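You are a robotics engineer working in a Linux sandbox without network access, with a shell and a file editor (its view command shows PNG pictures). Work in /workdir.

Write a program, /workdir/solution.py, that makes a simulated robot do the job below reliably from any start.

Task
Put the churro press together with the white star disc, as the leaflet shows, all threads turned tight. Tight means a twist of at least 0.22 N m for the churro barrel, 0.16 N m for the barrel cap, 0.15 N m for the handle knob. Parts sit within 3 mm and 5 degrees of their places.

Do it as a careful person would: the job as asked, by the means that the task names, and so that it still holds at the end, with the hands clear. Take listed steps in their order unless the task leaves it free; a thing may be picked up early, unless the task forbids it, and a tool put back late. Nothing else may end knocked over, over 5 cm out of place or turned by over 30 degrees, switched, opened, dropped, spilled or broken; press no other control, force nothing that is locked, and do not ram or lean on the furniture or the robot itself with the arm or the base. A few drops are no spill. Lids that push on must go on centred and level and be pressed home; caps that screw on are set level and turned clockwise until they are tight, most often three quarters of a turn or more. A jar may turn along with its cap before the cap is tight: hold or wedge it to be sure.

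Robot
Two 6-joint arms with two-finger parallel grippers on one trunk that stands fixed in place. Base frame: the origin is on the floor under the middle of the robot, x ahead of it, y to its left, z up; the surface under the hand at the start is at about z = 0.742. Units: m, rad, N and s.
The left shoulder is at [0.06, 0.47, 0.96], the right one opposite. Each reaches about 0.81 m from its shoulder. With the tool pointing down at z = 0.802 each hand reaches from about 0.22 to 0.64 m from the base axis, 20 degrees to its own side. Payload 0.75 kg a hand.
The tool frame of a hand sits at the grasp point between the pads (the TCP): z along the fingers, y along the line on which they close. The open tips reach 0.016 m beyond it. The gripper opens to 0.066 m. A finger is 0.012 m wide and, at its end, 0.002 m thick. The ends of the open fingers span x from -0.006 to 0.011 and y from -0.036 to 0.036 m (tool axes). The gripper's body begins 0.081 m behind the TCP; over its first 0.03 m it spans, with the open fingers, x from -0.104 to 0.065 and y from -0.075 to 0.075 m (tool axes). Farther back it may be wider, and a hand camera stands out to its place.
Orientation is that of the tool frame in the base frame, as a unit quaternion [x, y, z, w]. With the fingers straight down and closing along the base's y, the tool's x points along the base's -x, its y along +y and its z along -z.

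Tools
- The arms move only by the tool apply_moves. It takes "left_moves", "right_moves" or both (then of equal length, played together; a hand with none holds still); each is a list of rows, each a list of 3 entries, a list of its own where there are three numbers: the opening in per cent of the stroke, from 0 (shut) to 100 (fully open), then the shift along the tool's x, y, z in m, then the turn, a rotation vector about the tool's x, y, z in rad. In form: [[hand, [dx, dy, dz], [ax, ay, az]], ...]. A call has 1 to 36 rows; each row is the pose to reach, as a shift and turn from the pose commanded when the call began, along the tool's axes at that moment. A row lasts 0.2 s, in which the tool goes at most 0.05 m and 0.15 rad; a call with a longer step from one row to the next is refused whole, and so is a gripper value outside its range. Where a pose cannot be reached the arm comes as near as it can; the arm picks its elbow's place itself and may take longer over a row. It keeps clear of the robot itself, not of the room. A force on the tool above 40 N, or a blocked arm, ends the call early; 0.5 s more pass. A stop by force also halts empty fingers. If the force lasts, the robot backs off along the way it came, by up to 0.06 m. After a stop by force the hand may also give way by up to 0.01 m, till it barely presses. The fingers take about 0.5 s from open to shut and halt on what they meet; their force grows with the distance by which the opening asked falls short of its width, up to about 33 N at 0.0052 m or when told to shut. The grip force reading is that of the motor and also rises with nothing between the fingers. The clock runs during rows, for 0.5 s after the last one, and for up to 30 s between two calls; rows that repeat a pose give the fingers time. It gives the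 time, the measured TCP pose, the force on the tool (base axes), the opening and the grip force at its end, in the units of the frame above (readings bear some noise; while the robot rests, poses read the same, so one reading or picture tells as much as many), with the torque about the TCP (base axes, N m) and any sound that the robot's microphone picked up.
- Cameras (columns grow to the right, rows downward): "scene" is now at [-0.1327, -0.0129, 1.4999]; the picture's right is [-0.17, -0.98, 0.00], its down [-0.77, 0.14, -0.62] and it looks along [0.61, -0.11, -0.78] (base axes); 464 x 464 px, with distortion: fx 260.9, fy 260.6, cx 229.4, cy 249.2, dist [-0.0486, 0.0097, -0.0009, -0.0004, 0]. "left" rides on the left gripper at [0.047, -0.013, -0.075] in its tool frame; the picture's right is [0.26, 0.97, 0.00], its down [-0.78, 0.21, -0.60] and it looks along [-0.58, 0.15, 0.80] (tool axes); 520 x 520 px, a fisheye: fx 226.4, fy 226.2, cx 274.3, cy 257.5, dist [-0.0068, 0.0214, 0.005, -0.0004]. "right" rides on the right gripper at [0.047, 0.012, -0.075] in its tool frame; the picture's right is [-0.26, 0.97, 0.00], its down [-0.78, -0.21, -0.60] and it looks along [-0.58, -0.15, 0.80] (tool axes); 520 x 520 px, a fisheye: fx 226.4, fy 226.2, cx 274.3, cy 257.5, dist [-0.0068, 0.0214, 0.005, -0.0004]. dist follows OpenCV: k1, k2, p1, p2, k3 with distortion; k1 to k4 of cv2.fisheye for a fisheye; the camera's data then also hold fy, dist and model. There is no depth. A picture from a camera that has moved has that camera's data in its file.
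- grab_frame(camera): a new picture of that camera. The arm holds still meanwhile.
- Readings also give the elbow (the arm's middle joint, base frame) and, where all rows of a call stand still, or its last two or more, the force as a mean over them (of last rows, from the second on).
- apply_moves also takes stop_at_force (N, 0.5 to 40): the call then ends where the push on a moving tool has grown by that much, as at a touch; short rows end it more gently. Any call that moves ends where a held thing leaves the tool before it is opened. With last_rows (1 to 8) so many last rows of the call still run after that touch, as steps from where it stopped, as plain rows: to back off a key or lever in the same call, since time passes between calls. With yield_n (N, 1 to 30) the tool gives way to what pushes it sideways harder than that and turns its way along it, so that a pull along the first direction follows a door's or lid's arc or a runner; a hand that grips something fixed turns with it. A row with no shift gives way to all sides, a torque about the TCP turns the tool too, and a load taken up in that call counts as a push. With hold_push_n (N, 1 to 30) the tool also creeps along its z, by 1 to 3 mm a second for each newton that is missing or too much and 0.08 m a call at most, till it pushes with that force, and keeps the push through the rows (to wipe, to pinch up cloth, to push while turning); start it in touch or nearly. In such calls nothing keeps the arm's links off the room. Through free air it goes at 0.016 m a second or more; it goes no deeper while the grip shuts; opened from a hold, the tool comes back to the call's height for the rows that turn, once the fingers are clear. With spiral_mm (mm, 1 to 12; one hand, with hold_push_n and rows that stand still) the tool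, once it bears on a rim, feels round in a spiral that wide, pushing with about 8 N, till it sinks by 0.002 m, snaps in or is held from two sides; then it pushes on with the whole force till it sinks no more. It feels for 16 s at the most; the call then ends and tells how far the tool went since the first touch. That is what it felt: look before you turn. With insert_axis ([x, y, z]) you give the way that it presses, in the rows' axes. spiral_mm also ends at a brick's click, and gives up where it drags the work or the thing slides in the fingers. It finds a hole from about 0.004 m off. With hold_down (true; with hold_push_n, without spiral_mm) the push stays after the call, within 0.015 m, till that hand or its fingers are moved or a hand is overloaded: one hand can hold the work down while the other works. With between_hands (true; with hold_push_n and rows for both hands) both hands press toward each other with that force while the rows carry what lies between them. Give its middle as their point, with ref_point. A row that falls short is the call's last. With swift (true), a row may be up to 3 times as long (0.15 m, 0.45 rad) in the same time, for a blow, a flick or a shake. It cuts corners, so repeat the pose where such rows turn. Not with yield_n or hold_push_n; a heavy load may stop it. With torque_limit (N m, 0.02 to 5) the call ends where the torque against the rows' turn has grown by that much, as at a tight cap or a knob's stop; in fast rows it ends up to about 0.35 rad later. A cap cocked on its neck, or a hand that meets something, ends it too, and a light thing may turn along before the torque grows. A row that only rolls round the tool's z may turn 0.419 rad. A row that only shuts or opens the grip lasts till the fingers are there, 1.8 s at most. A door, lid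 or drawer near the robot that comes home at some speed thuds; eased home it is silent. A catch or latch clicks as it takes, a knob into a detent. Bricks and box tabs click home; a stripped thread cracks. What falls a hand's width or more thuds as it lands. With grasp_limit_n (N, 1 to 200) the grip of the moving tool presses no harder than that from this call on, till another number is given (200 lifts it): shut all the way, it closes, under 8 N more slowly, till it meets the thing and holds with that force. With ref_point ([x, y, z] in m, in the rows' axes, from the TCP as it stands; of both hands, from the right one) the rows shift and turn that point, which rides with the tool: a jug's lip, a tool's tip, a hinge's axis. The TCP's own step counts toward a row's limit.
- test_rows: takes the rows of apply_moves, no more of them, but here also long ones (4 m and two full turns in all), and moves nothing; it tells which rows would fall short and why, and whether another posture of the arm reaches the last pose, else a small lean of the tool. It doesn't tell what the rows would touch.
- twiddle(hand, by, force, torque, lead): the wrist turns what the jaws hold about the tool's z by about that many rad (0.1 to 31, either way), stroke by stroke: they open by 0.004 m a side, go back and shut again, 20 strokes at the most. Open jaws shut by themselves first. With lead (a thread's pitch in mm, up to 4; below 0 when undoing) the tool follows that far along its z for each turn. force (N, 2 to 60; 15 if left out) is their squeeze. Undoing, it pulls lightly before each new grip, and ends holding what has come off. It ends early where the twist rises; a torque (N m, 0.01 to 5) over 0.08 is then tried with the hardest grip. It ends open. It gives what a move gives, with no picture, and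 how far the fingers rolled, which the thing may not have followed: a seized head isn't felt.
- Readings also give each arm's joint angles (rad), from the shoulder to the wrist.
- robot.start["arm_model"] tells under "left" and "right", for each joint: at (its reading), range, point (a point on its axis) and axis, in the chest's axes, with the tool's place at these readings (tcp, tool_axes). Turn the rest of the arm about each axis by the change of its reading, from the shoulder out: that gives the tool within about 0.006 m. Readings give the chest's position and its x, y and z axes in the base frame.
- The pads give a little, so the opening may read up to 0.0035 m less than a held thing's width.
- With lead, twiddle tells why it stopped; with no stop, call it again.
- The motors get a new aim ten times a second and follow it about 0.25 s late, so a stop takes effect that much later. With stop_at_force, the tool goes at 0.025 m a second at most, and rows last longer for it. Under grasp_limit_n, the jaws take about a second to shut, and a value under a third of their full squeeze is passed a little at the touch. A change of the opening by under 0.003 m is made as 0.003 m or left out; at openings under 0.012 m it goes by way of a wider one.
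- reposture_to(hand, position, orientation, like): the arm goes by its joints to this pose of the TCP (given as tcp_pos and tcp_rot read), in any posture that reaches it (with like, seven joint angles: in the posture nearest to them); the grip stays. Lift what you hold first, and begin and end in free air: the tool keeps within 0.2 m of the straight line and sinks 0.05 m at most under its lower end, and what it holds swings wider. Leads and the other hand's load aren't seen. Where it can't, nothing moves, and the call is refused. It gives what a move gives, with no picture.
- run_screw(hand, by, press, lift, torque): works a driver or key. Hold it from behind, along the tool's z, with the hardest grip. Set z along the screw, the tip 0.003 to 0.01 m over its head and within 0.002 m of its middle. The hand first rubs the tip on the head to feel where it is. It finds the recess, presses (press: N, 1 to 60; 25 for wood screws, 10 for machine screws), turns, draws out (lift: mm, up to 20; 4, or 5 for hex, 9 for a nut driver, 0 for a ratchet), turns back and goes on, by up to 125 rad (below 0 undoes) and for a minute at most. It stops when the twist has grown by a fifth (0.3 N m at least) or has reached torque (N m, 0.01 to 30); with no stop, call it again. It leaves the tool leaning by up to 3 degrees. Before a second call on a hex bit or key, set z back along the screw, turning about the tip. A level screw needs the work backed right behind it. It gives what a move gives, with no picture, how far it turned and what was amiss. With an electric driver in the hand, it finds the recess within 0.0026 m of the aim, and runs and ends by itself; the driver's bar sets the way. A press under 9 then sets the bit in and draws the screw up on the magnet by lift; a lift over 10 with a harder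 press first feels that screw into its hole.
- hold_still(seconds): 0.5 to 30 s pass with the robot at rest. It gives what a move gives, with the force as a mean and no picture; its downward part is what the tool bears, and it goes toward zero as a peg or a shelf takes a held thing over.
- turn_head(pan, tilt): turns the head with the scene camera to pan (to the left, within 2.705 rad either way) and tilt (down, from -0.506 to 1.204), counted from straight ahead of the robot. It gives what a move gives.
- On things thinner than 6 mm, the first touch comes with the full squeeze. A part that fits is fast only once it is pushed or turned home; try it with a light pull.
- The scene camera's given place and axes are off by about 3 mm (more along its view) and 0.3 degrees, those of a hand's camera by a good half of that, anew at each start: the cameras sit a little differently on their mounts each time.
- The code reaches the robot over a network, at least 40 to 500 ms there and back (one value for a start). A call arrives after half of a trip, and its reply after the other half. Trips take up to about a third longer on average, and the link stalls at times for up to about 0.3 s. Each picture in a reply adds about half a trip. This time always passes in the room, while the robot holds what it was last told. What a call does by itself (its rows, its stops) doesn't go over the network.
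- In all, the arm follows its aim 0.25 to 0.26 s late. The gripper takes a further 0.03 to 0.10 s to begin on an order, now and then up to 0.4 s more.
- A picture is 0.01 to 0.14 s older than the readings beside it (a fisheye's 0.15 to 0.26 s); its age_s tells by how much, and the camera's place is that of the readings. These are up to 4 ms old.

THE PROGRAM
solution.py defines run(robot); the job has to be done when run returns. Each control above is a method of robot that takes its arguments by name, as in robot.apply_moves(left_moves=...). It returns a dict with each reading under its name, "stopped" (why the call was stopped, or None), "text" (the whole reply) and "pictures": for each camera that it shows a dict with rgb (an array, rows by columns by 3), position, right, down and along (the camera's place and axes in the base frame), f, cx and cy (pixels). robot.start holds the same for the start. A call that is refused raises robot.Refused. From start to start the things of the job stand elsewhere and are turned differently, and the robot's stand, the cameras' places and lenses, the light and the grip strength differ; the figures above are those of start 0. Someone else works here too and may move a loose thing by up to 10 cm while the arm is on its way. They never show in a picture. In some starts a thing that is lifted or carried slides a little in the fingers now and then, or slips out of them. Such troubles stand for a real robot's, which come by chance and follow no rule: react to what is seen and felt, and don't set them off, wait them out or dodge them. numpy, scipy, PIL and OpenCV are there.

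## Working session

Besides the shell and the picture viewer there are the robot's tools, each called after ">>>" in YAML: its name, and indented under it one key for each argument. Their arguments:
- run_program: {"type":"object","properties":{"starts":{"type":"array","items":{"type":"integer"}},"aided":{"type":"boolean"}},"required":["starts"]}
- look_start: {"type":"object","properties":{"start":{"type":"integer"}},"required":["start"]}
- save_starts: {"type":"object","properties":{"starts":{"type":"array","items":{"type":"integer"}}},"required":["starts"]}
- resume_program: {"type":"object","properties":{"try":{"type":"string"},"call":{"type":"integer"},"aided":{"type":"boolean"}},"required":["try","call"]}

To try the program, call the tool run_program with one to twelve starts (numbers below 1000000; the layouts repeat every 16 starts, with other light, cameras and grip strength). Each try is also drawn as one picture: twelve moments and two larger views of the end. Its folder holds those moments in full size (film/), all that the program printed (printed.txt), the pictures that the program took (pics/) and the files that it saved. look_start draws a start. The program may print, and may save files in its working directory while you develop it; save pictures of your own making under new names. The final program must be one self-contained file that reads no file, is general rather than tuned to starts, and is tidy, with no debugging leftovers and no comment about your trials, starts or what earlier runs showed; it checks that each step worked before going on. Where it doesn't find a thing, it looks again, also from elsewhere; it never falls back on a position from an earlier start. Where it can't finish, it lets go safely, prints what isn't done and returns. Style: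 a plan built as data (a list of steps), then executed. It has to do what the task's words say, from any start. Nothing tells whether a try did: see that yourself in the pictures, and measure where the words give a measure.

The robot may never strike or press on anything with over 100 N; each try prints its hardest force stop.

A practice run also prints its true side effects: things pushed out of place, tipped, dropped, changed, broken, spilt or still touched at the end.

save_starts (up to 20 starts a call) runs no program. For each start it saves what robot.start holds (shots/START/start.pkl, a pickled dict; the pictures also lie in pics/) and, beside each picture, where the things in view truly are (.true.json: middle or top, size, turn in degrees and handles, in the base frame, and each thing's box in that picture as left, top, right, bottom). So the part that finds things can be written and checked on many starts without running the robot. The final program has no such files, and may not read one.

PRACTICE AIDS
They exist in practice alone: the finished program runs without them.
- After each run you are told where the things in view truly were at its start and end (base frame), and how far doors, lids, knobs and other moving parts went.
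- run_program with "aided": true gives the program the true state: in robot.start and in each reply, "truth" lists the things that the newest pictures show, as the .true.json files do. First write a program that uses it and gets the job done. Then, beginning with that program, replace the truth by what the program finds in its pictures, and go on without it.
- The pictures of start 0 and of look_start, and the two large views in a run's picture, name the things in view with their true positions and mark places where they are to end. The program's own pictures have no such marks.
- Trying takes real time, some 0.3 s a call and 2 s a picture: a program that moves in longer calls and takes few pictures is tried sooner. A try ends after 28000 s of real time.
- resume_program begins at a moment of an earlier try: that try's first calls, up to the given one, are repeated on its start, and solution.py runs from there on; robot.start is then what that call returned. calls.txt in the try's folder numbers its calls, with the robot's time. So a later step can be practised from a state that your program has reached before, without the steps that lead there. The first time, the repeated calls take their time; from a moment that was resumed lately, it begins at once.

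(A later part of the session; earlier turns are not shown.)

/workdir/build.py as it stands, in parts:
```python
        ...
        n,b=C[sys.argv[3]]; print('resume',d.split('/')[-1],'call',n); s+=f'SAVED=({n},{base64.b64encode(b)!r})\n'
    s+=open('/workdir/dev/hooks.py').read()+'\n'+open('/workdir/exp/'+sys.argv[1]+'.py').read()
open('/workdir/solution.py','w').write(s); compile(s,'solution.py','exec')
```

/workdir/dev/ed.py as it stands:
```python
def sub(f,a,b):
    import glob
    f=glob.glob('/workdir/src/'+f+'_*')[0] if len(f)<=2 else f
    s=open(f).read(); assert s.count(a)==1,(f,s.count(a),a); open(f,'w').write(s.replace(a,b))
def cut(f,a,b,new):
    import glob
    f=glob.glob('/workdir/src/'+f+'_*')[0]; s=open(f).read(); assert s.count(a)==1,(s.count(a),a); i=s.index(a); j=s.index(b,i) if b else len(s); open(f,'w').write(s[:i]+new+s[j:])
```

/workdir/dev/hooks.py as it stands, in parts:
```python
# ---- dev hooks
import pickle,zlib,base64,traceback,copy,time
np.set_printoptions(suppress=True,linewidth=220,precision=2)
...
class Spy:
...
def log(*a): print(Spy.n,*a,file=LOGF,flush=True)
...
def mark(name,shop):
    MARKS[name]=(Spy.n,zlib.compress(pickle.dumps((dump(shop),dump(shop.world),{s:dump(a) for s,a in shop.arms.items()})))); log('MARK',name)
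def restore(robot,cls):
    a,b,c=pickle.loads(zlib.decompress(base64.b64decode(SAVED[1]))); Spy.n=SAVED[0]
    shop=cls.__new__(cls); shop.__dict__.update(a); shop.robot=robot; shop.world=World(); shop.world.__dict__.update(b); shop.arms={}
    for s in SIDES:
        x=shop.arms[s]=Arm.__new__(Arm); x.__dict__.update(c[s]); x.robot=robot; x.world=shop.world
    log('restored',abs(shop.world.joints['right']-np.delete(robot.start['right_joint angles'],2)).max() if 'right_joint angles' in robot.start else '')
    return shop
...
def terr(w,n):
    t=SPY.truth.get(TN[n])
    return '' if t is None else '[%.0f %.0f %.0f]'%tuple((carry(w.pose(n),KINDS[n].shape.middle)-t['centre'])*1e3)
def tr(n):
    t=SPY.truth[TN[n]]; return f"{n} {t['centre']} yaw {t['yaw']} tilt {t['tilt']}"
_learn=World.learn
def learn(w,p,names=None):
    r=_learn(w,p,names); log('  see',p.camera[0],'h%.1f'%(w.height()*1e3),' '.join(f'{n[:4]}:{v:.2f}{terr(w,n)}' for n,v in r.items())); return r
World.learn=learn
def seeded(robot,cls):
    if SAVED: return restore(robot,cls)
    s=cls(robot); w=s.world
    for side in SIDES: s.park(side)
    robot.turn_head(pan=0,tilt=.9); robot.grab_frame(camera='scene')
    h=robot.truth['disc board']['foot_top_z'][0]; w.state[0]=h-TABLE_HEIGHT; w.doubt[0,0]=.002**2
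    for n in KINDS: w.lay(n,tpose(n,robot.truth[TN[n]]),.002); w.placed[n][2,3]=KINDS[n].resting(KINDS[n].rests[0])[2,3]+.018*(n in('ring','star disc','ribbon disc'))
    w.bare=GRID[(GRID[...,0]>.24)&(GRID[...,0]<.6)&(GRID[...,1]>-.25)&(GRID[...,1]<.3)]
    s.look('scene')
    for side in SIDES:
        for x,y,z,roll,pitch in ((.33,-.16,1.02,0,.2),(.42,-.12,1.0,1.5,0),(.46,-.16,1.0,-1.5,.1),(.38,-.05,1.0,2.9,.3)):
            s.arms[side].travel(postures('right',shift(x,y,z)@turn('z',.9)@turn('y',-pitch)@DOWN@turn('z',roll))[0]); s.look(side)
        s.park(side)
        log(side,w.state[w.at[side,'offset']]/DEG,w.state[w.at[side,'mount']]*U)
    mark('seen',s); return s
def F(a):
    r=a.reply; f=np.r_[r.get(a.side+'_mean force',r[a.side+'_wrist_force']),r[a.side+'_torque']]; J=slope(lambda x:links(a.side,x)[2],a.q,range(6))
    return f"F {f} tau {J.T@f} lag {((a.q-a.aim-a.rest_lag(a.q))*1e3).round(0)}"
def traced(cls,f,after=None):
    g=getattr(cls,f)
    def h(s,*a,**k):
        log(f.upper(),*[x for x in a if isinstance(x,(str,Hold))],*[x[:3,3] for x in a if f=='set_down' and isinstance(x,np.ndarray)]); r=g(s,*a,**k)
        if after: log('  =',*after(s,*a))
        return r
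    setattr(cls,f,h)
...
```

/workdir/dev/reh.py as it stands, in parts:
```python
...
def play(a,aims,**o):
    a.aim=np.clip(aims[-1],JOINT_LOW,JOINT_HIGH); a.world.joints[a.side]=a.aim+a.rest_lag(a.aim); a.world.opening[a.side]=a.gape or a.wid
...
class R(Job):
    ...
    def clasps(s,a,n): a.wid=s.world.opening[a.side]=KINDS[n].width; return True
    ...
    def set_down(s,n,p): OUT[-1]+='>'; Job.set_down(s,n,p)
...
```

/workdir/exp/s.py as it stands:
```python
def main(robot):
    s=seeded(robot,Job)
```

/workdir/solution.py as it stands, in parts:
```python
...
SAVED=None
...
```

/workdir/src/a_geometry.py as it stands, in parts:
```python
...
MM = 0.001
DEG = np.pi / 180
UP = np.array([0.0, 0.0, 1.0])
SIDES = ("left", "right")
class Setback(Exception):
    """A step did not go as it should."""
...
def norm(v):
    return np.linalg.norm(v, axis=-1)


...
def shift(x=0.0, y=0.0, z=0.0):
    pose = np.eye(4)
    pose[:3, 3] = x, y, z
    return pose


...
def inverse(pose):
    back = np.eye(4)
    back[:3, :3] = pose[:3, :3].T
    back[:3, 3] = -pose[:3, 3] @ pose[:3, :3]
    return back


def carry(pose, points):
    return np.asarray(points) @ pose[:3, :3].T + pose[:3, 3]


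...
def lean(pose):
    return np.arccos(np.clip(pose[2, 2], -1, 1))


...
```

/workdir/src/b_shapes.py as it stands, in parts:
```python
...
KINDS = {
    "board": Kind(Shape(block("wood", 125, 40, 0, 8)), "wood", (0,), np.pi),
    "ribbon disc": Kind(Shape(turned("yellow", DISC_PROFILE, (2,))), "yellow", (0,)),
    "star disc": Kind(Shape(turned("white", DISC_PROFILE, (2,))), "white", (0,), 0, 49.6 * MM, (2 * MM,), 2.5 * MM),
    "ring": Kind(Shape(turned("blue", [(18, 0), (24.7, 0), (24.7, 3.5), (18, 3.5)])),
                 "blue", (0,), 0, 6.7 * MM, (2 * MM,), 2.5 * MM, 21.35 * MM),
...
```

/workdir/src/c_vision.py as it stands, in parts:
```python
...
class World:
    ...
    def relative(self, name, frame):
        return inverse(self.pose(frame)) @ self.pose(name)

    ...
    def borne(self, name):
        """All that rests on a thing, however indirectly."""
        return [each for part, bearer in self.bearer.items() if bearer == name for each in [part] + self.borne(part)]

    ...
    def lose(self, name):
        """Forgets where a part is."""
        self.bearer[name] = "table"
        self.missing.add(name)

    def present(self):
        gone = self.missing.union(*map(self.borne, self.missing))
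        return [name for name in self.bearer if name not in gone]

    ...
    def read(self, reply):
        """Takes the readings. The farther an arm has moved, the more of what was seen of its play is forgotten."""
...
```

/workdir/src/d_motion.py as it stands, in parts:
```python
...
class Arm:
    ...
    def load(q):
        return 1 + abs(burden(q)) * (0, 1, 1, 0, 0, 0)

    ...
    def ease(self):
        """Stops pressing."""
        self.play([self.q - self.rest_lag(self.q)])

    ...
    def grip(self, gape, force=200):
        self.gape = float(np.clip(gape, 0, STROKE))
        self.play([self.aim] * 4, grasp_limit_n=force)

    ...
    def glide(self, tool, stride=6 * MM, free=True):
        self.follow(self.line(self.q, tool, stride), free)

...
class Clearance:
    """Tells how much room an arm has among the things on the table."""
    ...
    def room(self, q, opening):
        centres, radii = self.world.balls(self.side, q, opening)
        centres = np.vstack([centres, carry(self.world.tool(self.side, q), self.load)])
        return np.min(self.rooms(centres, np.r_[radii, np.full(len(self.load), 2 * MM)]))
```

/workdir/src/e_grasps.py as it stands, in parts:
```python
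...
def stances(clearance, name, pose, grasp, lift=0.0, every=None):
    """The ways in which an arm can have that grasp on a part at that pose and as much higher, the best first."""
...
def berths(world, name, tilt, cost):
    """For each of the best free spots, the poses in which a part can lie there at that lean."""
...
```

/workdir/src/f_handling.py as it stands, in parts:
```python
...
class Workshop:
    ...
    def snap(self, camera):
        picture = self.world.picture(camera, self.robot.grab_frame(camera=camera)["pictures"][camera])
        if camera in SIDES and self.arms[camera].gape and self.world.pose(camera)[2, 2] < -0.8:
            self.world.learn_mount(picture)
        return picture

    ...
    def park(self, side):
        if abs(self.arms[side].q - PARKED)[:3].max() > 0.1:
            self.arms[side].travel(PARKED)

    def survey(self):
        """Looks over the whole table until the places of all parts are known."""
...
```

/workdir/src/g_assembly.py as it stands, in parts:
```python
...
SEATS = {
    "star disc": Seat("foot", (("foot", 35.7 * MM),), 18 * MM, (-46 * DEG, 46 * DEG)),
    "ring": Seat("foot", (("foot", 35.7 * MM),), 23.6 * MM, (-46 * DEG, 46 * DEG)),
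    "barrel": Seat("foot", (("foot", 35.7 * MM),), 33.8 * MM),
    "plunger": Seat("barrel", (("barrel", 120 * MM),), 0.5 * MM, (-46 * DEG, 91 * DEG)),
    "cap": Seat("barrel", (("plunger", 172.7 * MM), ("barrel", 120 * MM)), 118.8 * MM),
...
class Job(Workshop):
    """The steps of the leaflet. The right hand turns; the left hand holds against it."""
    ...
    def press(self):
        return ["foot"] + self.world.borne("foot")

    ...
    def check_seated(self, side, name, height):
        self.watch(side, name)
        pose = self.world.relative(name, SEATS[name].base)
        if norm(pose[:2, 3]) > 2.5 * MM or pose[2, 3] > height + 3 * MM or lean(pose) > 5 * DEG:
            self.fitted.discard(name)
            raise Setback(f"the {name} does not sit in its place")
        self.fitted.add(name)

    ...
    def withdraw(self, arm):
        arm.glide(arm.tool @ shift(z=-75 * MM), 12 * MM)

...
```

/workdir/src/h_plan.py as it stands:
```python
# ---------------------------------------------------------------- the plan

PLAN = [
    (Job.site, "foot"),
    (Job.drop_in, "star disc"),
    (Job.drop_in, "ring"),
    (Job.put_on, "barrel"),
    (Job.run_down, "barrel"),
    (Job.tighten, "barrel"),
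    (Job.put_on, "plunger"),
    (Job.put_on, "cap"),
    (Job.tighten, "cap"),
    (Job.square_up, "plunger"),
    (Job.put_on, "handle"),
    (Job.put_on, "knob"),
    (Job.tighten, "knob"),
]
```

```bash
cd /workdir/dev; cat > /tmp/e.py <<'E'
from ed import *
open('/workdir/src/h_plan.py','a').write('''ATTEMPTS = 6


def execute(job, plan, step=0):
    """Carries out the steps in turn, going back where a part has come off. Gives the steps that are not done."""
    setbacks, bearings = [0] * len(plan), step > 0
    while step < len(plan) and setbacks[step] < ATTEMPTS:
        action, name = plan[step]
        try:
            if bearings:
                action(job, name)
                step += 1
            else:
                job.recover(setbacks[step] > 1)
                step = min([step] + [k for k, (_, part) in enumerate(plan) if part not in job.fitted])
                bearings = True
        except (Setback, job.robot.Refused) as trouble:
            print(f"{action.__name__} {name}: {trouble}")
            setbacks[step] += 1
            bearings = False
    return plan[step:]


def run(robot):
    job = Job(robot)
    undone = execute(job, PLAN)
    job.stand_back()
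    if undone:
        print("Not done:", ", ".join(f"{action.__name__} {name}" for action, name in undone))
    else:
        print("The churro press is put together and its threads are tight.")
''')
open('/workdir/src/g_assembly.py','a').write('''
    # ---- after a setback

    def disengage(self):
        """Brings both hands into free air, with what they still hold."""
        world = self.world
        self.steadied = None
        for side in SIDES[::-1]:
            arm = self.arms[side]
            arm.ease()
            for name in world.borne(side)[:1]:
                arm.play([arm.aim] * 4)
                if not self.clasps(arm, name):
                    world.lose(name)
            if world.borne(side):
                name = world.borne(side)[0]
                top = max(carry(world.pose(part), KINDS[part].shape.points)[:, 2].max() for part in self.press())
                threaded = name != "foot" and norm((world.pose(name) - world.pose("foot"))[:2, 3]) < 30 * MM
                arm.glide(shift(z=25 * MM + threaded * max(top - world.pose(name)[2, 3], 0)) @ arm.tool)
            else:
                if not arm.gape:
                    arm.grip(arm.opening + 16 * MM)
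                if Clearance(world, side).room(arm.q, arm.opening) < 25 * MM:
                    self.withdraw(arm)

    def recover(self, afresh):
        """Finds out anew where everything is. To begin afresh, the hands also put down what they hold."""
        self.disengage()
        for name in self.world.borne("foot"):
            if name not in self.fitted:
                self.world.lose(name)
        self.survey()
        if afresh:
            self.empty_hands()

    def stand_back(self):
        for deed in (self.disengage, self.empty_hands, lambda: self.park("right"), lambda: self.park("left")):
            try:
                deed()
            except (Setback, self.robot.Refused) as trouble:
                print(f"standing back: {trouble}")
''')
open('/workdir/src/f_handling.py','a').write('''
    def empty_hands(self):
        world = self.world
        for side, name in [(side, name) for side in SIDES for name in world.borne(side)[:1]]:
            clearance, grasp = Clearance(world, side, alone=True), inverse(world.relative(name, side))
            places = (pose for tilt in (0, *KINDS[name].rests) for poses in berths(world, name, tilt, remoteness)
                      for pose in poses if stances(clearance, name, pose, grasp, 25 * MM))
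            pose = next(places, None)
            if pose is None:
                raise Setback(f"there is no place for the {name}")
            self.set_down(name, pose)
''')
sub('g','''        if norm(pose[:2, 3]) > 2.5 * MM or pose[2, 3] > height + 3 * MM or lean(pose) > 5 * DEG:''','''        doubt = np.sqrt(self.world.doubt.diagonal()[self.world.at[name]])
        off = abs(np.r_[pose[:3, 3] - height * UP, lean(pose)]) - 2 * doubt[:4]
        if (off > (2.5 * MM, 2.5 * MM, 3 * MM, 5 * DEG)).any():''')
h=open('hooks.py').read(); i=h.index('def seeded'); j=h.index('def F(a)')
h=h[:i]+h[j:]
h+='''
traced(Job,'recover'); traced(Workshop,'survey',lambda s:[n[:4]+terr(s.world,n) for n in s.world.present()])
_print=print
def print(*a,**k):
    if 'file' not in k: log('PRINT',*a)
    _print(*a,**k)
def whole(robot,stop=None):
    s=restore(robot,Job) if SAVED else Job(robot); plan=[]
    for k,(f,n) in enumerate(PLAN[:stop]):
        def g(s,n,k=k,f=f):
            s.step=k
            if f'{k}' not in MARKS: mark(f'{k}',s)
            log('STEP',k,f.__name__,n); f(s,n)
        g.__name__=f.__name__; plan.append((g,n))
    u=execute(s,plan,getattr(s,'step',0)); s.stand_back(); print('undone',len(u),'calls',Spy.n); s.snap('scene')
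    for n in ['foot',*SEATS]: log('END',tr(n))
'''
h=h.replace("r=_learn(w,p,names); log(","r=_learn(w,p,names)\n    if sys._getframe(1).f_code.co_name=='study': return r\n    log(").replace('import pickle,','import sys,pickle,')
open('hooks.py','w').write(h)
open('/workdir/exp/all.py','w').write('ATTEMPTS=3\ndef main(robot): whole(robot)\n')
E
PYTHONPATH=. python /tmp/e.py; cd ..; python build.py all; cd dev; (python reh.py $(seq -f 'r%g' 1 24) > /tmp/reh.txt 2>&1 &)
```

```text
(no output)
```

>>> run_program:
  starts: [16,20,27,28]
  aided: true

```text
start 16: the program ran to its end; ended at 664 s after 254 calls; force stops 0; side effects: none; picture: runs/034_start16/film.png
truly, at the start (base frame, m): churro press foot middle [0.578, -0.172, 0.765], turned 139.0 degrees; star disc middle [0.415, 0.167, 0.768], turned 88.0 degrees; sealing ring middle [0.33, 0.17, 0.767], turned 88.0 degrees; plunger middle [0.397, -0.033, 0.834], turned 10.0 degrees; cross handle middle [0.485, 0.036, 0.755], turned 152.0 degrees; churro barrel middle [0.71, -0.286, 0.774], turned 114.0 degrees; barrel cap middle [0.404, -0.182, 0.757], turned 12.0 degrees; handle knob middle [0.483, -0.167, 0.757], turned -68.0 degrees; disc board middle [0.415, 0.167, 0.756], turned -92.0 degrees; ribbon disc middle [0.5, 0.163, 0.768], turned 88.0 degrees; clamp bar middle [0.546, 0.285, 0.754], turned -92.0 degrees; hoof yoke middle [0.558, 0.36, 0.783], turned -92.0 degrees
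truly, at the end (base frame, m): churro press foot middle [0.322, -0.133, 0.765], turned 150.0 degrees; plunger middle [0.494, -0.054, 0.834], turned 10.0 degrees; cross handle middle [0.328, -0.258, 0.755], turned 0.0 degrees; churro barrel middle [0.322, -0.133, 0.841], turned 139.0 degrees; barrel cap middle [0.404, -0.182, 0.757], turned 12.0 degrees; handle knob middle [0.483, -0.167, 0.757], turned -68.0 degrees; wooden post middle [0.397, 0.473, 0.761], turned -92.0 degrees; wooden brace middle [0.4, 0.673, 0.756], turned -92.0 degrees; brown pizza box right front ear middle [0.46, -0.708, 0.749], turned to -0.0 degrees (shut 90.0, open 0.0); glide ring middle [0.413, 0.77, 0.752], turned 88.0 degrees
truly, parts that move: brown pizza box right front ear turns from 90 (shut) to 0 (open) degrees: -0 at the start, -0 to -0 on the way, -0 at the end; brown pizza box inner wall turns from 90 (shut) to 0 (open) degrees: 0 at the start, 0 to 0 on the way, 0 at the end
put_on barrel: the barrel is not where it should be
put_on barrel: not to be found: star disc, ring, foot
put_on barrel: not to be found: star disc, ring, foot
undone 10 calls 253

start 20: the program ran to its end; ended at 1345 s after 649 calls; force stops 0; side effects: none; picture: runs/034_start20/film.png
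truly, at the start (base frame, m): churro press foot middle [0.352, -0.039, 0.753], turned 9.0 degrees; star disc middle [0.344, 0.13, 0.756], turned 90.0 degrees; sealing ring middle [0.259, 0.129, 0.755], turned 90.0 degrees; plunger middle [0.555, -0.222, 0.821], turned -59.0 degrees; cross handle middle [0.315, -0.32, 0.742], turned 31.0 degrees; churro barrel middle [0.35, -0.198, 0.761], turned -159.0 degrees; barrel cap middle [0.525, -0.026, 0.745], turned 178.0 degrees; handle knob middle [0.505, 0.059, 0.744], turned -11.0 degrees; disc board middle [0.344, 0.13, 0.744], turned -90.0 degrees; ribbon disc middle [0.429, 0.13, 0.756], turned 90.0 degrees; clamp bar middle [0.438, 0.277, 0.742], turned -86.0 degrees; hoof yoke middle [0.443, 0.352, 0.771], turned -86.0 degrees
truly, at the end (base frame, m): churro press foot middle [0.391, 0.043, 0.753], turned -29.0 degrees; plunger middle [0.391, 0.043, 0.849], turned -72.0 degrees; cross handle middle [0.315, -0.32, 0.742], turned 31.0 degrees; churro barrel middle [0.391, 0.043, 0.823], turned 144.0 degrees; barrel cap middle [0.391, 0.043, 0.884], turned -159.0 degrees; handle knob middle [0.505, 0.059, 0.744], turned -11.0 degrees; wooden post middle [0.271, 0.447, 0.749], turned -86.0 degrees; wooden brace middle [0.252, 0.647, 0.744], turned -86.0 degrees; ham stand board middle [0.425, 0.602, 0.759], turned -86.0 degrees; glide ring middle [0.255, 0.745, 0.739], turned 94.0 degrees; hoof yoke middle [0.443, 0.352, 0.771], turned -86.0 degrees; brown pizza box right front ear middle [0.458, -0.72, 0.736], turned to -0.0 degrees (shut 90.0, open 0.0)
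truly, parts that move: brown pizza box right front ear turns from 90 (shut) to 0 (open) degrees: -0 at the start, -0 to -0 on the way, -0 at the end
tighten cap: the cap is not where it should be
tighten cap: the fingers missed the cap
tighten cap: the fingers missed the cap
undone 5 calls 648

start 27: the program ran to its end; ended at 884 s after 404 calls; force stops 0; side effects: none; picture: runs/034_start27/film.png
truly, at the start (base frame, m): churro press foot middle [0.443, -0.013, 0.757], turned -117.0 degrees; star disc middle [0.462, 0.118, 0.76], turned 88.0 degrees; sealing ring middle [0.377, 0.121, 0.759], turned 88.0 degrees; plunger middle [0.291, -0.167, 0.825], turned -5.0 degrees; cross handle middle [0.412, -0.118, 0.746], turned -162.0 degrees; churro barrel middle [0.532, -0.231, 0.765], turned -37.0 degrees; barrel cap middle [0.397, -0.302, 0.749], turned 64.0 degrees; handle knob middle [0.565, -0.006, 0.748], turned 108.0 degrees; disc board middle [0.462, 0.118, 0.748], turned -92.0 degrees; ribbon disc middle [0.547, 0.116, 0.76], turned 88.0 degrees; clamp bar middle [0.473, 0.285, 0.746], turned -87.0 degrees; hoof yoke middle [0.479, 0.36, 0.775], turned -87.0 degrees; leaflet middle [0.734, 0.09, 0.871], turned -83.0 degrees
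truly, at the end (base frame, m): churro press foot middle [0.293, -0.023, 0.757], turned 83.0 degrees; plunger middle [0.291, -0.167, 0.825], turned -5.0 degrees; cross handle middle [0.412, -0.118, 0.746], turned -162.0 degrees; churro barrel middle [0.293, -0.023, 0.833], turned -31.0 degrees; barrel cap middle [0.397, -0.302, 0.749], turned 64.0 degrees; handle knob middle [0.565, -0.006, 0.748], turned 108.0 degrees; wooden post middle [0.308, 0.458, 0.753], turned -87.0 degrees; wooden brace middle [0.293, 0.657, 0.748], turned -87.0 degrees; ham stand board middle [0.465, 0.61, 0.763], turned -87.0 degrees; glide ring middle [0.297, 0.756, 0.743], turned 93.0 degrees; hoof yoke middle [0.479, 0.36, 0.775], turned -87.0 degrees
site foot: the foot is not where it should be
put_on barrel: the barrel stopped 7 mm short of its place
put_on barrel: not to be found: star disc, ring, foot
put_on barrel: not to be found: star disc, ring, foot
standing back: the barrel is not where it should be
undone 10 calls 403

start 28: the program ran to its end; ended at 579 s after 210 calls; force stops 0; side effects: none; picture: runs/034_start28/film.png
truly, at the start (base frame, m): churro press foot middle [0.5, 0.109, 0.756], turned -169.0 degrees; star disc middle [0.39, 0.318, 0.759], turned 88.0 degrees; sealing ring middle [0.305, 0.322, 0.758], turned 88.0 degrees; plunger middle [0.42, -0.121, 0.824], turned -7.0 degrees; cross handle middle [0.237, 0.048, 0.745], turned 112.0 degrees; churro barrel middle [0.525, -0.016, 0.765], turned 88.0 degrees; barrel cap middle [0.368, 0.065, 0.748], turned -154.0 degrees; handle knob middle [0.342, 0.139, 0.747], turned -132.0 degrees; disc board middle [0.39, 0.318, 0.747], turned -92.0 degrees; ribbon disc middle [0.475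, 0.314, 0.759], turned 88.0 degrees; clamp bar middle [0.442, 0.444, 0.745], turned -87.0 degrees; hoof yoke middle [0.447, 0.52, 0.774], turned -87.0 degrees; wooden post middle [0.276, 0.617, 0.752], turned -87.0 degrees; leaflet middle [0.711, 0.143, 0.871], turned -86.0 degrees
truly, at the end (base frame, m): churro press foot middle [0.316, -0.065, 0.756], turned 158.0 degrees; plunger middle [0.42, -0.121, 0.824], turned -7.0 degrees; cross handle middle [0.237, 0.048, 0.745], turned 112.0 degrees; churro barrel middle [0.316, -0.065, 0.831], turned 175.0 degrees; barrel cap middle [0.368, 0.065, 0.748], turned -154.0 degrees; handle knob middle [0.342, 0.139, 0.747], turned -132.0 degrees; wooden post middle [0.276, 0.617, 0.752], turned -87.0 degrees; hoof yoke middle [0.447, 0.52, 0.774], turned -87.0 degrees; clamp bar middle [0.442, 0.444, 0.745], turned -87.0 degrees; brown pizza box right front ear middle [0.449, -0.553, 0.739], turned to -0.0 degrees (shut 90.0, open 0.0); disc board middle [0.389, 0.318, 0.747], turned -92.0 degrees; brown pizza box right side middle [0.456, -0.67, 0.739], turned to 0.0 degrees (shut 90.0, open 0.0); ribbon disc middle [0.474, 0.314, 0.759], turned 88.0 degrees; wooden brace middle [0.26, 0.817, 0.747], turned -87.0 degrees
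truly, parts that move: brown pizza box right front ear turns from 90 (shut) to 0 (open) degrees: -0 at the start, -0 to -0 on the way, -0 at the end; brown pizza box right side turns from 90 (shut) to 0 (open) degrees: 0 at the start, 0 to 0 on the way, 0 at the end; brown pizza box inner wall turns from 90 (shut) to 0 (open) degrees: 0 at the start, 0 to 0 on the way, 0 at the end
tighten barrel: the left arm fell short: it took another posture
tighten barrel: the left arm fell short: it took another posture
tighten barrel: the left arm fell short: it took another posture
undone 8 calls 209
```

```bash
cd /workdir; cat /tmp/reh.txt | grep -c .;  grep FAIL /tmp/reh.txt; X='boar|ribb|plun|cap|hand|knob' W=170 ./lg 034_start16 | grep -v -E ' (MARK|>)' | awk '$1>95 || $1<30' | head -60
```

```text
24
r2 cap:r0> knob:l-45> knob:r0> foot:r-15> |0.38,-0.15| star:l-30 ring:l-30 barr:l-90> barr:r0 FAIL tighten barrel: the left arm finds no clear way 28
r6 FAIL site foot: no hand can take the handle as it lies 4
r17 cap:r0> foot:r-15> |0.28,-0.07| star:l15 ring:l0 barr:l-75> barr:r0 roll0.5 plun:r-15 FAIL put_on plunger: the left arm finds no clear way 37
r19 FAIL site foot: no hand can take the handle as it lies 3
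r22 hand:l0> hand:r0> foot:r0> |0.32,-0.04| star:l0 ring:l0 barr:l-75> barr:r0 roll0.5 plun:r0 cap:r-15> cap:r0 hand:r0 knob:r30 FAIL put_on knob: the right arm finds no clear way 30
2 RECOVER
4 SURVEY
28 = boar[4 -6 -9] ribb[4 -7 -5] foot[1 -9 -4] cap[0 -7 -4] hand[3 -7 -5] ring[3 -5 -4] star[3 -6 -4] plun[2 -7 -5] barr[2 -10 -4] knob[1 -8 -5]
28 STEP 0 site foot
28 PICK plunger Hold(side='right', tilt=-0.2617993877991494, height=0.137, aside=0.0, along=0.0)
98 see l h747.5 ring:0.97[2 -4 0] star:0.92[2 -5 0] barr:0.79[0 -9 0]
100 see l h747.5 ring:0.88[2 -4 0] star:0.94[2 -5 0] barr:0.76[0 -9 0]
108 see l h747.4 ring:0.89[2 -4 0] star:0.99[2 -4 0] barr:0.86[0 -9 0]
108 = 0.0486 star disc [0.415, 0.167, 0.804] yaw 88.0 tilt 0
110 see l h747.3 foot:0.76[1 -5 -0] star:1.00[0 -4 1]
110 LINE_UP star disc foot
112 see l h747.3 foot:0.73[0 -6 -0] star:0.97[-1 -4 2]
122 see l h747.3 foot:0.71[0 -5 -0] star:0.99[0 -4 1]
122 = [-0.23 -0.61 0.82 0.05 0.38 -0.08] star disc [0.33, -0.067, 0.789] yaw 68.0 tilt 0 foot [0.33, -0.066, 0.765] yaw 155.0 tilt 0
124 CHECK_SEATED left star disc
125 see l h747.3 foot:0.82[1 -5 -0] star:0.80[0 -6 0]
125 = [ 0.13 -1.53 0.76] star disc [0.331, -0.067, 0.768] yaw 68.0 tilt 0 foot [0.33, -0.066, 0.765] yaw 155.0 tilt 0
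125 STEP 2 drop_in ring
125 PICK ring Hold(side='left', tilt=-0.2617993877991494, height=0.002, aside=0.02135, along=0.0)
127 see l h747.4 ring:0.94[2 -4 0] 
129 see l h747.4 ring:0.99[2 -4 0] 
145 see l h747.3 ring:1.00[0 -3 0] 
145 = 0.0065 ring [0.331, 0.168, 0.801] yaw 94.0 tilt 1
147 see l h747.3 foot:0.72[-0 -5 -0] ring:1.00[-1 -4 2] star:0.90[-1 -6 0]
147 LINE_UP ring foot
149 see l h747.3 foot:0.67[-0 -5 -0] ring:0.92[-0 -5 1] star:0.16[-1 -6 0]
152 see l h747.3 foot:0.67[-0 -5 -0] ring:0.90[-1 -5 1] star:0.13[-1 -6 0]
152 = [ 0.48 -0.39 -0.98 -0.21 -0.24 0.19] ring [0.331, -0.067, 0.786] yaw 105.0 tilt 1 foot [0.33, -0.066, 0.765] yaw 155.0 tilt 0
154 CHECK_SEATED left ring
155 see l h747.3 foot:0.73[-0 -5 -0] ring:1.00[-1 -5 1]
155 = [ 0.17 -0.89 1.84] ring [0.331, -0.067, 0.773] yaw 105.0 tilt 0 foot [0.33, -0.066, 0.765] yaw 155.0 tilt 0
155 STEP 3 put_on barrel
155 PICK barrel Hold(side='right', tilt=1.0471975511965976, height=0.1, aside=0.0, along=0.0)
159 see r h747.3 barr:0.81[-1 -9 0]
161 see r h747.4 barr:0.76[-2 -9 0]
166 see r h747.4 barr:0.80[-0 -9 -1]
166 = 0.0489 barrel [0.709, -0.285, 0.804] yaw 84.0 tilt 91
166 SET_DOWN barrel [ 0.28 -0.21 0.75]
169 see r h747.3 foot:0.99[-0 -5 -0] barr:0.74[-2 -5 -1]
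174 see r h747.5 foot:0.94[-0 -5 -0] ring:0.95[-1 -5 1] barr:0.87[-1 -4 0]
174 PICK barrel Hold(side='right', tilt=0.0, height=0.1, aside=0.0, along=0.0)
176 see r h747.2 foot:0.78[-0 -5 -0] ring:0.70[-1 -5 1] barr:0.93[-1 -4 0] 
178 see r h747.2 foot:0.83[-0 -5 -0] ring:0.69[-1 -5 1] barr:0.88[-1 -5 0] 
183 see r h747.2 foot:0.55[-1 -6 -1] ring:0.79[-1 -6 1] barr:0.49[-2 -5 28] 
183 = 0.0494 barrel [0.286, -0.207, 0.813] yaw 136.0 tilt 1
184 roll -2.8 2.7999999999999803 0.08267942868179372 0.1212046060226748
186 see r h747.2 foot:0.89[-1 -5 -2] barr:0.29[-1 -3 25]
186 PRINT put_on barrel: the barrel is not where it should be
186 RECOVER
190 SURVEY
214 PRINT put_on barrel: not to be found: star disc, ring, foot
214 RECOVER
218 SURVEY
241 PRINT put_on barrel: not to be found: star disc, ring, foot
245 SET_DOWN barrel [ 0.32 -0.14 0.75]
247 see r h746.7 barr:0.93[-1 -5 -0] 
252 see r h746.7 barr:0.44[-0 -3 -34] 
253 PRINT undone 10 calls 253
254 END foot [0.322, -0.133, 0.765] yaw 150.0 tilt 0
254 END star disc [0.321, -0.133, 0.768] yaw 75.0 tilt 0
```

```bash
cd /workdir; for d in runs/034*; do echo $d $(tail -1 $d/log.txt) pics $(ls $d/pics | grep -c png) $(stat -c %y $d/pics/* | sort | sed -n '1p;$p' | cut -c12-19) $(stat -c %y $d/film.png $d/log.txt| cut -c12-19); done; head -3 runs/034_start16/calls.txt; ls runs/034_start16; stat -c %y /tmp/reh.txt; nproc; cd dev; python - <<'E'
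import pickle,collections,glob
for d in sorted(glob.glob('/workdir/runs/034*')):
    C=pickle.load(open(d+'/calls.pkl','rb')); print(collections.Counter(c[1] for c in C), sum(len(c[2].get('left_moves',[]))+len(c[2].get('right_moves',[])) for c in C))
E
```

```text
runs/034_start16 254 cpu 105.123922972 pics 76 00:00:00 00:00:00 00:00:00 02:33:25
runs/034_start20 649 cpu 102.597610706 pics 107 00:00:00 00:00:00 00:00:00 03:02:05
runs/034_start27 404 cpu 118.756034078 pics 84 00:00:00 00:00:00 00:00:00 02:44:41
runs/034_start28 210 cpu 85.124534444 pics 62 00:00:00 00:00:00 00:00:00 02:25:30
1 0.8 s reposture_to
2 1.6 s reposture_to
3 2.4 s apply_moves
calls.pkl
calls.txt
film
film.png
log.txt
marks.pkl
pics
printed.txt
shots.pkl
solution.py
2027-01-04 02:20:28.052204215 +0000
2
Counter({'apply_moves': 176, 'grab_frame': 73, 'turn_head': 3, 'reposture_to': 2}) 2156
Counter({'apply_moves': 527, 'grab_frame': 104, 'reposture_to': 15, 'turn_head': 3}) 4281
Counter({'apply_moves': 317, 'grab_frame': 81, 'turn_head': 4, 'reposture_to': 2}) 2790
Counter({'apply_moves': 133, 'grab_frame': 59, 'reposture_to': 15, 'turn_head': 3}) 1873
```

```bash
cd /workdir; sed -i 's/s\/tau /s\/Hold\\(side=.(.)[a-z]*., tilt=(-?[0-9.]{1,4})[0-9]*, height=([0-9.]*).*\/\\1 \\2 \\3\/; s\/ h7[0-9.]*\/\/; s\/tau /' lg; X='boar|ribb|plun|cap|hand|knob|ring|star' W=170 ./lg 034_start27 | grep -v -E ' (MARK)' | awk '$1<75 || $1>235' | head -60;  X='boar|ribb|plun|cap|hand|knob|ring|star' W=250 ./lg 034_start28 | sed -n '/STEP 3/,$p' | grep -v MARK | head -42
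```

```text
2 RECOVER
4 SURVEY
28 = boar[3 2 -14] ribb[2 2 -9] foot[2 2 -9] cap[2 -1 -9] hand[2 1 -9] ring[2 1 -9] star[2 2 -9] plun[1 -0 -9] barr[2 1 -8] knob[2 2 -9]
28 STEP 0 site foot
28 PICK foot r -0.26 0.026000000000000002
31 see r foot:0.72[1 1 -4] 
33 see r foot:0.72[1 1 -3] 
39 see r foot:0.75[1 1 -2] 
39 = 0.057 foot [0.443, -0.014, 0.79] yaw -117.0 tilt 0
39 SET_DOWN foot [ 0.31 -0.04 0.73]
41 see r foot:0.63[0 1 -2] barr:0.56[1 -0 -1]
46 see r foot:0.36[0 2 -9] barr:0.91[3 -3 -1]
46 PRINT site foot: the foot is not where it should be
46 RECOVER
48 SURVEY
71 = boar[1 2 -7] ribb[1 2 -3] foot[-0 3 -8] cap[1 -0 -2] hand[1 1 -2] ring[1 2 -3] star[1 3 -2] plun[-1 0 -2] barr[1 1 -1] knob[1 2 -2]
71 STEP 0 site foot
71 STEP 1 drop_in star disc
71 PICK star disc l 0.0 0.002
73 see l foot:1.00[-2 -3 -8] 
241 see l foot:0.52[-2 2 -7] 
253 = [-0.08 0.38 2.46 0.14 0.02 0.07] ring [0.309, -0.044, 0.777] yaw 58.0 tilt 1 foot [0.309, -0.042, 0.757] yaw -114.0 tilt 0
255 CHECK_SEATED left ring
256 see l foot:0.58[-1 1 -7] 
256 = [-0.16 -0.78 3.9 ] ring [0.309, -0.043, 0.765] yaw 58.0 tilt 0 foot [0.309, -0.042, 0.757] yaw -114.0 tilt 0
256 STEP 3 put_on barrel
256 PICK barrel r -1.04 0.045
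260 see r foot:0.00[-1 1 -7] barr:0.78[-0 0 0]
262 see r barr:0.78[-0 0 0]
266 see r foot:0.00[-1 1 -7] barr:0.66[-1 -1 0]
266 = 0.0492 barrel [0.533, -0.23, 0.797] yaw -32.0 tilt 92
266 SET_DOWN barrel [ 0.44 -0.19 0.74]
268 see r barr:0.81[-1 0 1] 
273 see r barr:0.84[-1 1 -0] 
273 PICK barrel r 0.0 0.1
275 see r foot:0.79[-2 3 -6] barr:0.82[-0 1 -0] 
277 see r foot:0.90[-2 3 -6] barr:0.77[-0 1 -0] 
281 see r foot:0.84[-2 3 -6] barr:0.88[-0 0 0] 
281 = 0.0492 barrel [0.44, -0.192, 0.833] yaw -45.0 tilt 0
282 roll -2.8 2.7999999999999803 0.05769133211476109 0.11577772204903847
284 see r foot:0.73[-1 2 -6] barr:0.82[-0 3 1]
284 LINE_UP barrel foot
286 see r foot:0.75[-1 2 -6] barr:0.78[-0 3 1]
299 see r foot:0.77[-1 2 -6] barr:0.76[-0 2 1]
302 see r foot:0.76[-1 1 -6] barr:0.79[0 2 1]
305 see r foot:0.80[-1 1 -6] barr:0.79[-1 2 1]
318 see r foot:0.84[-1 1 -6] barr:0.82[0 2 1]
331 see r foot:0.81[-1 2 -6] barr:0.78[0 2 1]
333 = [0.3 0.19 0.45 0.22 0.03 0.3 ] barrel [0.305, -0.047, 0.833] yaw 132.0 tilt 0 foot [0.305, -0.046, 0.757] yaw -114.0 tilt 0
335 short 7.379468383860499 F [ 0.09 -0.32 11.64 0.09 -0.09 0.02]  lag [ 1. -27. -15. -3. -2. 1.] barrel [0.306, -0.046, 0.833] yaw 132.0 tilt 0
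335 PRINT put_on barrel: the barrel stopped 7 mm short of its place
335 RECOVER
339 SURVEY
363 PRINT put_on barrel: not to be found: star disc, ring, foot
363 RECOVER
367 SURVEY
390 PRINT put_on barrel: not to be found: star disc, ring, foot
394 SET_DOWN barrel [ 0.28 -0.02 0.74]
397 see r barr:0.91[-1 2 1]
402 see r barr:0.31[4 8 -35]
84 STEP 3 put_on barrel
84 PICK barrel l -1.30 0.1
87 see l foot:1.00[2 -1 -3] barr:0.71[1 -0 -0]
89 see l barr:0.78[1 -0 -0]
94 see l barr:0.69[1 -1 -2]
94 = 0.0485 barrel [0.525, -0.015, 0.798] yaw 83.0 tilt 92
94 SET_DOWN barrel [ 0.28 -0.14 0.74]
98 see l barr:0.66[1 -2 -3]
103 see l foot:1.00[2 -1 -3] barr:0.72[1 -1 -1]
103 PICK barrel r 0.0 0.1
108 see r foot:0.79[2 -0 -3] barr:0.89[1 -2 -1] 
110 see r foot:0.85[2 -0 -3] barr:0.87[2 -1 -1] 
114 see r barr:0.96[2 -1 0] 
114 = 0.049 barrel [0.274, -0.143, 0.832] yaw 119.0 tilt 0
115 roll -2.8 2.7999999999999803 0.04988436784584663 0.07594767924540147
117 see r foot:0.89[2 -0 -3] barr:0.92[2 -1 0]
117 LINE_UP barrel foot
119 see r foot:0.85[2 -1 -3] barr:0.90[2 -1 0]
119 = [-0.08 0.07 1.52 -0.09 -0.04 0.08] barrel [0.314, -0.065, 0.837] yaw -83.0 tilt 0 foot [0.314, -0.066, 0.756] yaw 161.0 tilt 0
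122 short 2.6853838119814677 F [-0.38 -0.81 12.78 0.06 -0.04 0.06]  lag [ 0. -29. -14. -0. -2. 0.] barrel [0.315, -0.064, 0.832] yaw -83.0 tilt 0
123 > apply_moves stopped in row 15 (right hand): the torque grew by the amount asked; the commanded pose is now the measured one
126 CHECK_SEATED right barrel
127 see r foot:0.77[2 -1 -3] barr:0.80[2 -1 -1]
127 = [0.2 0.19 1.76] barrel [0.315, -0.065, 0.831] yaw -137.0 tilt 0 foot [0.315, -0.065, 0.756] yaw 160.0 tilt 0
127 STEP 4 run_down barrel
128 roll -2.8 2.7999999999999803 0.05581331552546251 0.08275122299990997
132 > apply_moves stopped in row 17 (right hand): the torque grew by the amount asked; the commanded pose is now the measured one
136 see r foot:0.80[1 -1 -3] barr:0.85[2 -1 -1]
136 depth [ 0.33 0.16 34.92] barrel [0.316, -0.065, 0.831] yaw 175.0 tilt 0 foot [0.316, -0.065, 0.756] yaw 158.0 tilt 0
137 STEP 5 tighten barrel
137 STEADY foot
140 > apply_moves left hand out of reach, approached as far as the arm can: row 9 (row 9: the arm would meet the robot's body; short by 0.003 m and 0.017 rad)
141 PRINT tighten barrel: the left arm fell short: it took another posture
141 RECOVER
143 SURVEY
169 = boar[0 1 -6] ribb[0 1 -2] foot[1 -0 -3] cap[2 -0 -2] hand[1 -1 -1] ring[2 0 -4] star[1 1 -3] plun[1 -1 -1] barr[1 -2 -1] knob[1 0 -1]
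169 STEP 5 tighten barrel
169 STEADY foot
172 > apply_moves left hand out of reach, approached as far as the arm can: row 9 (row 9: the arm would meet the robot's body; short by 0.004 m and 0.017 rad)
173 PRINT tighten barrel: the left arm fell short: it took another posture
173 RECOVER
175 SURVEY
```

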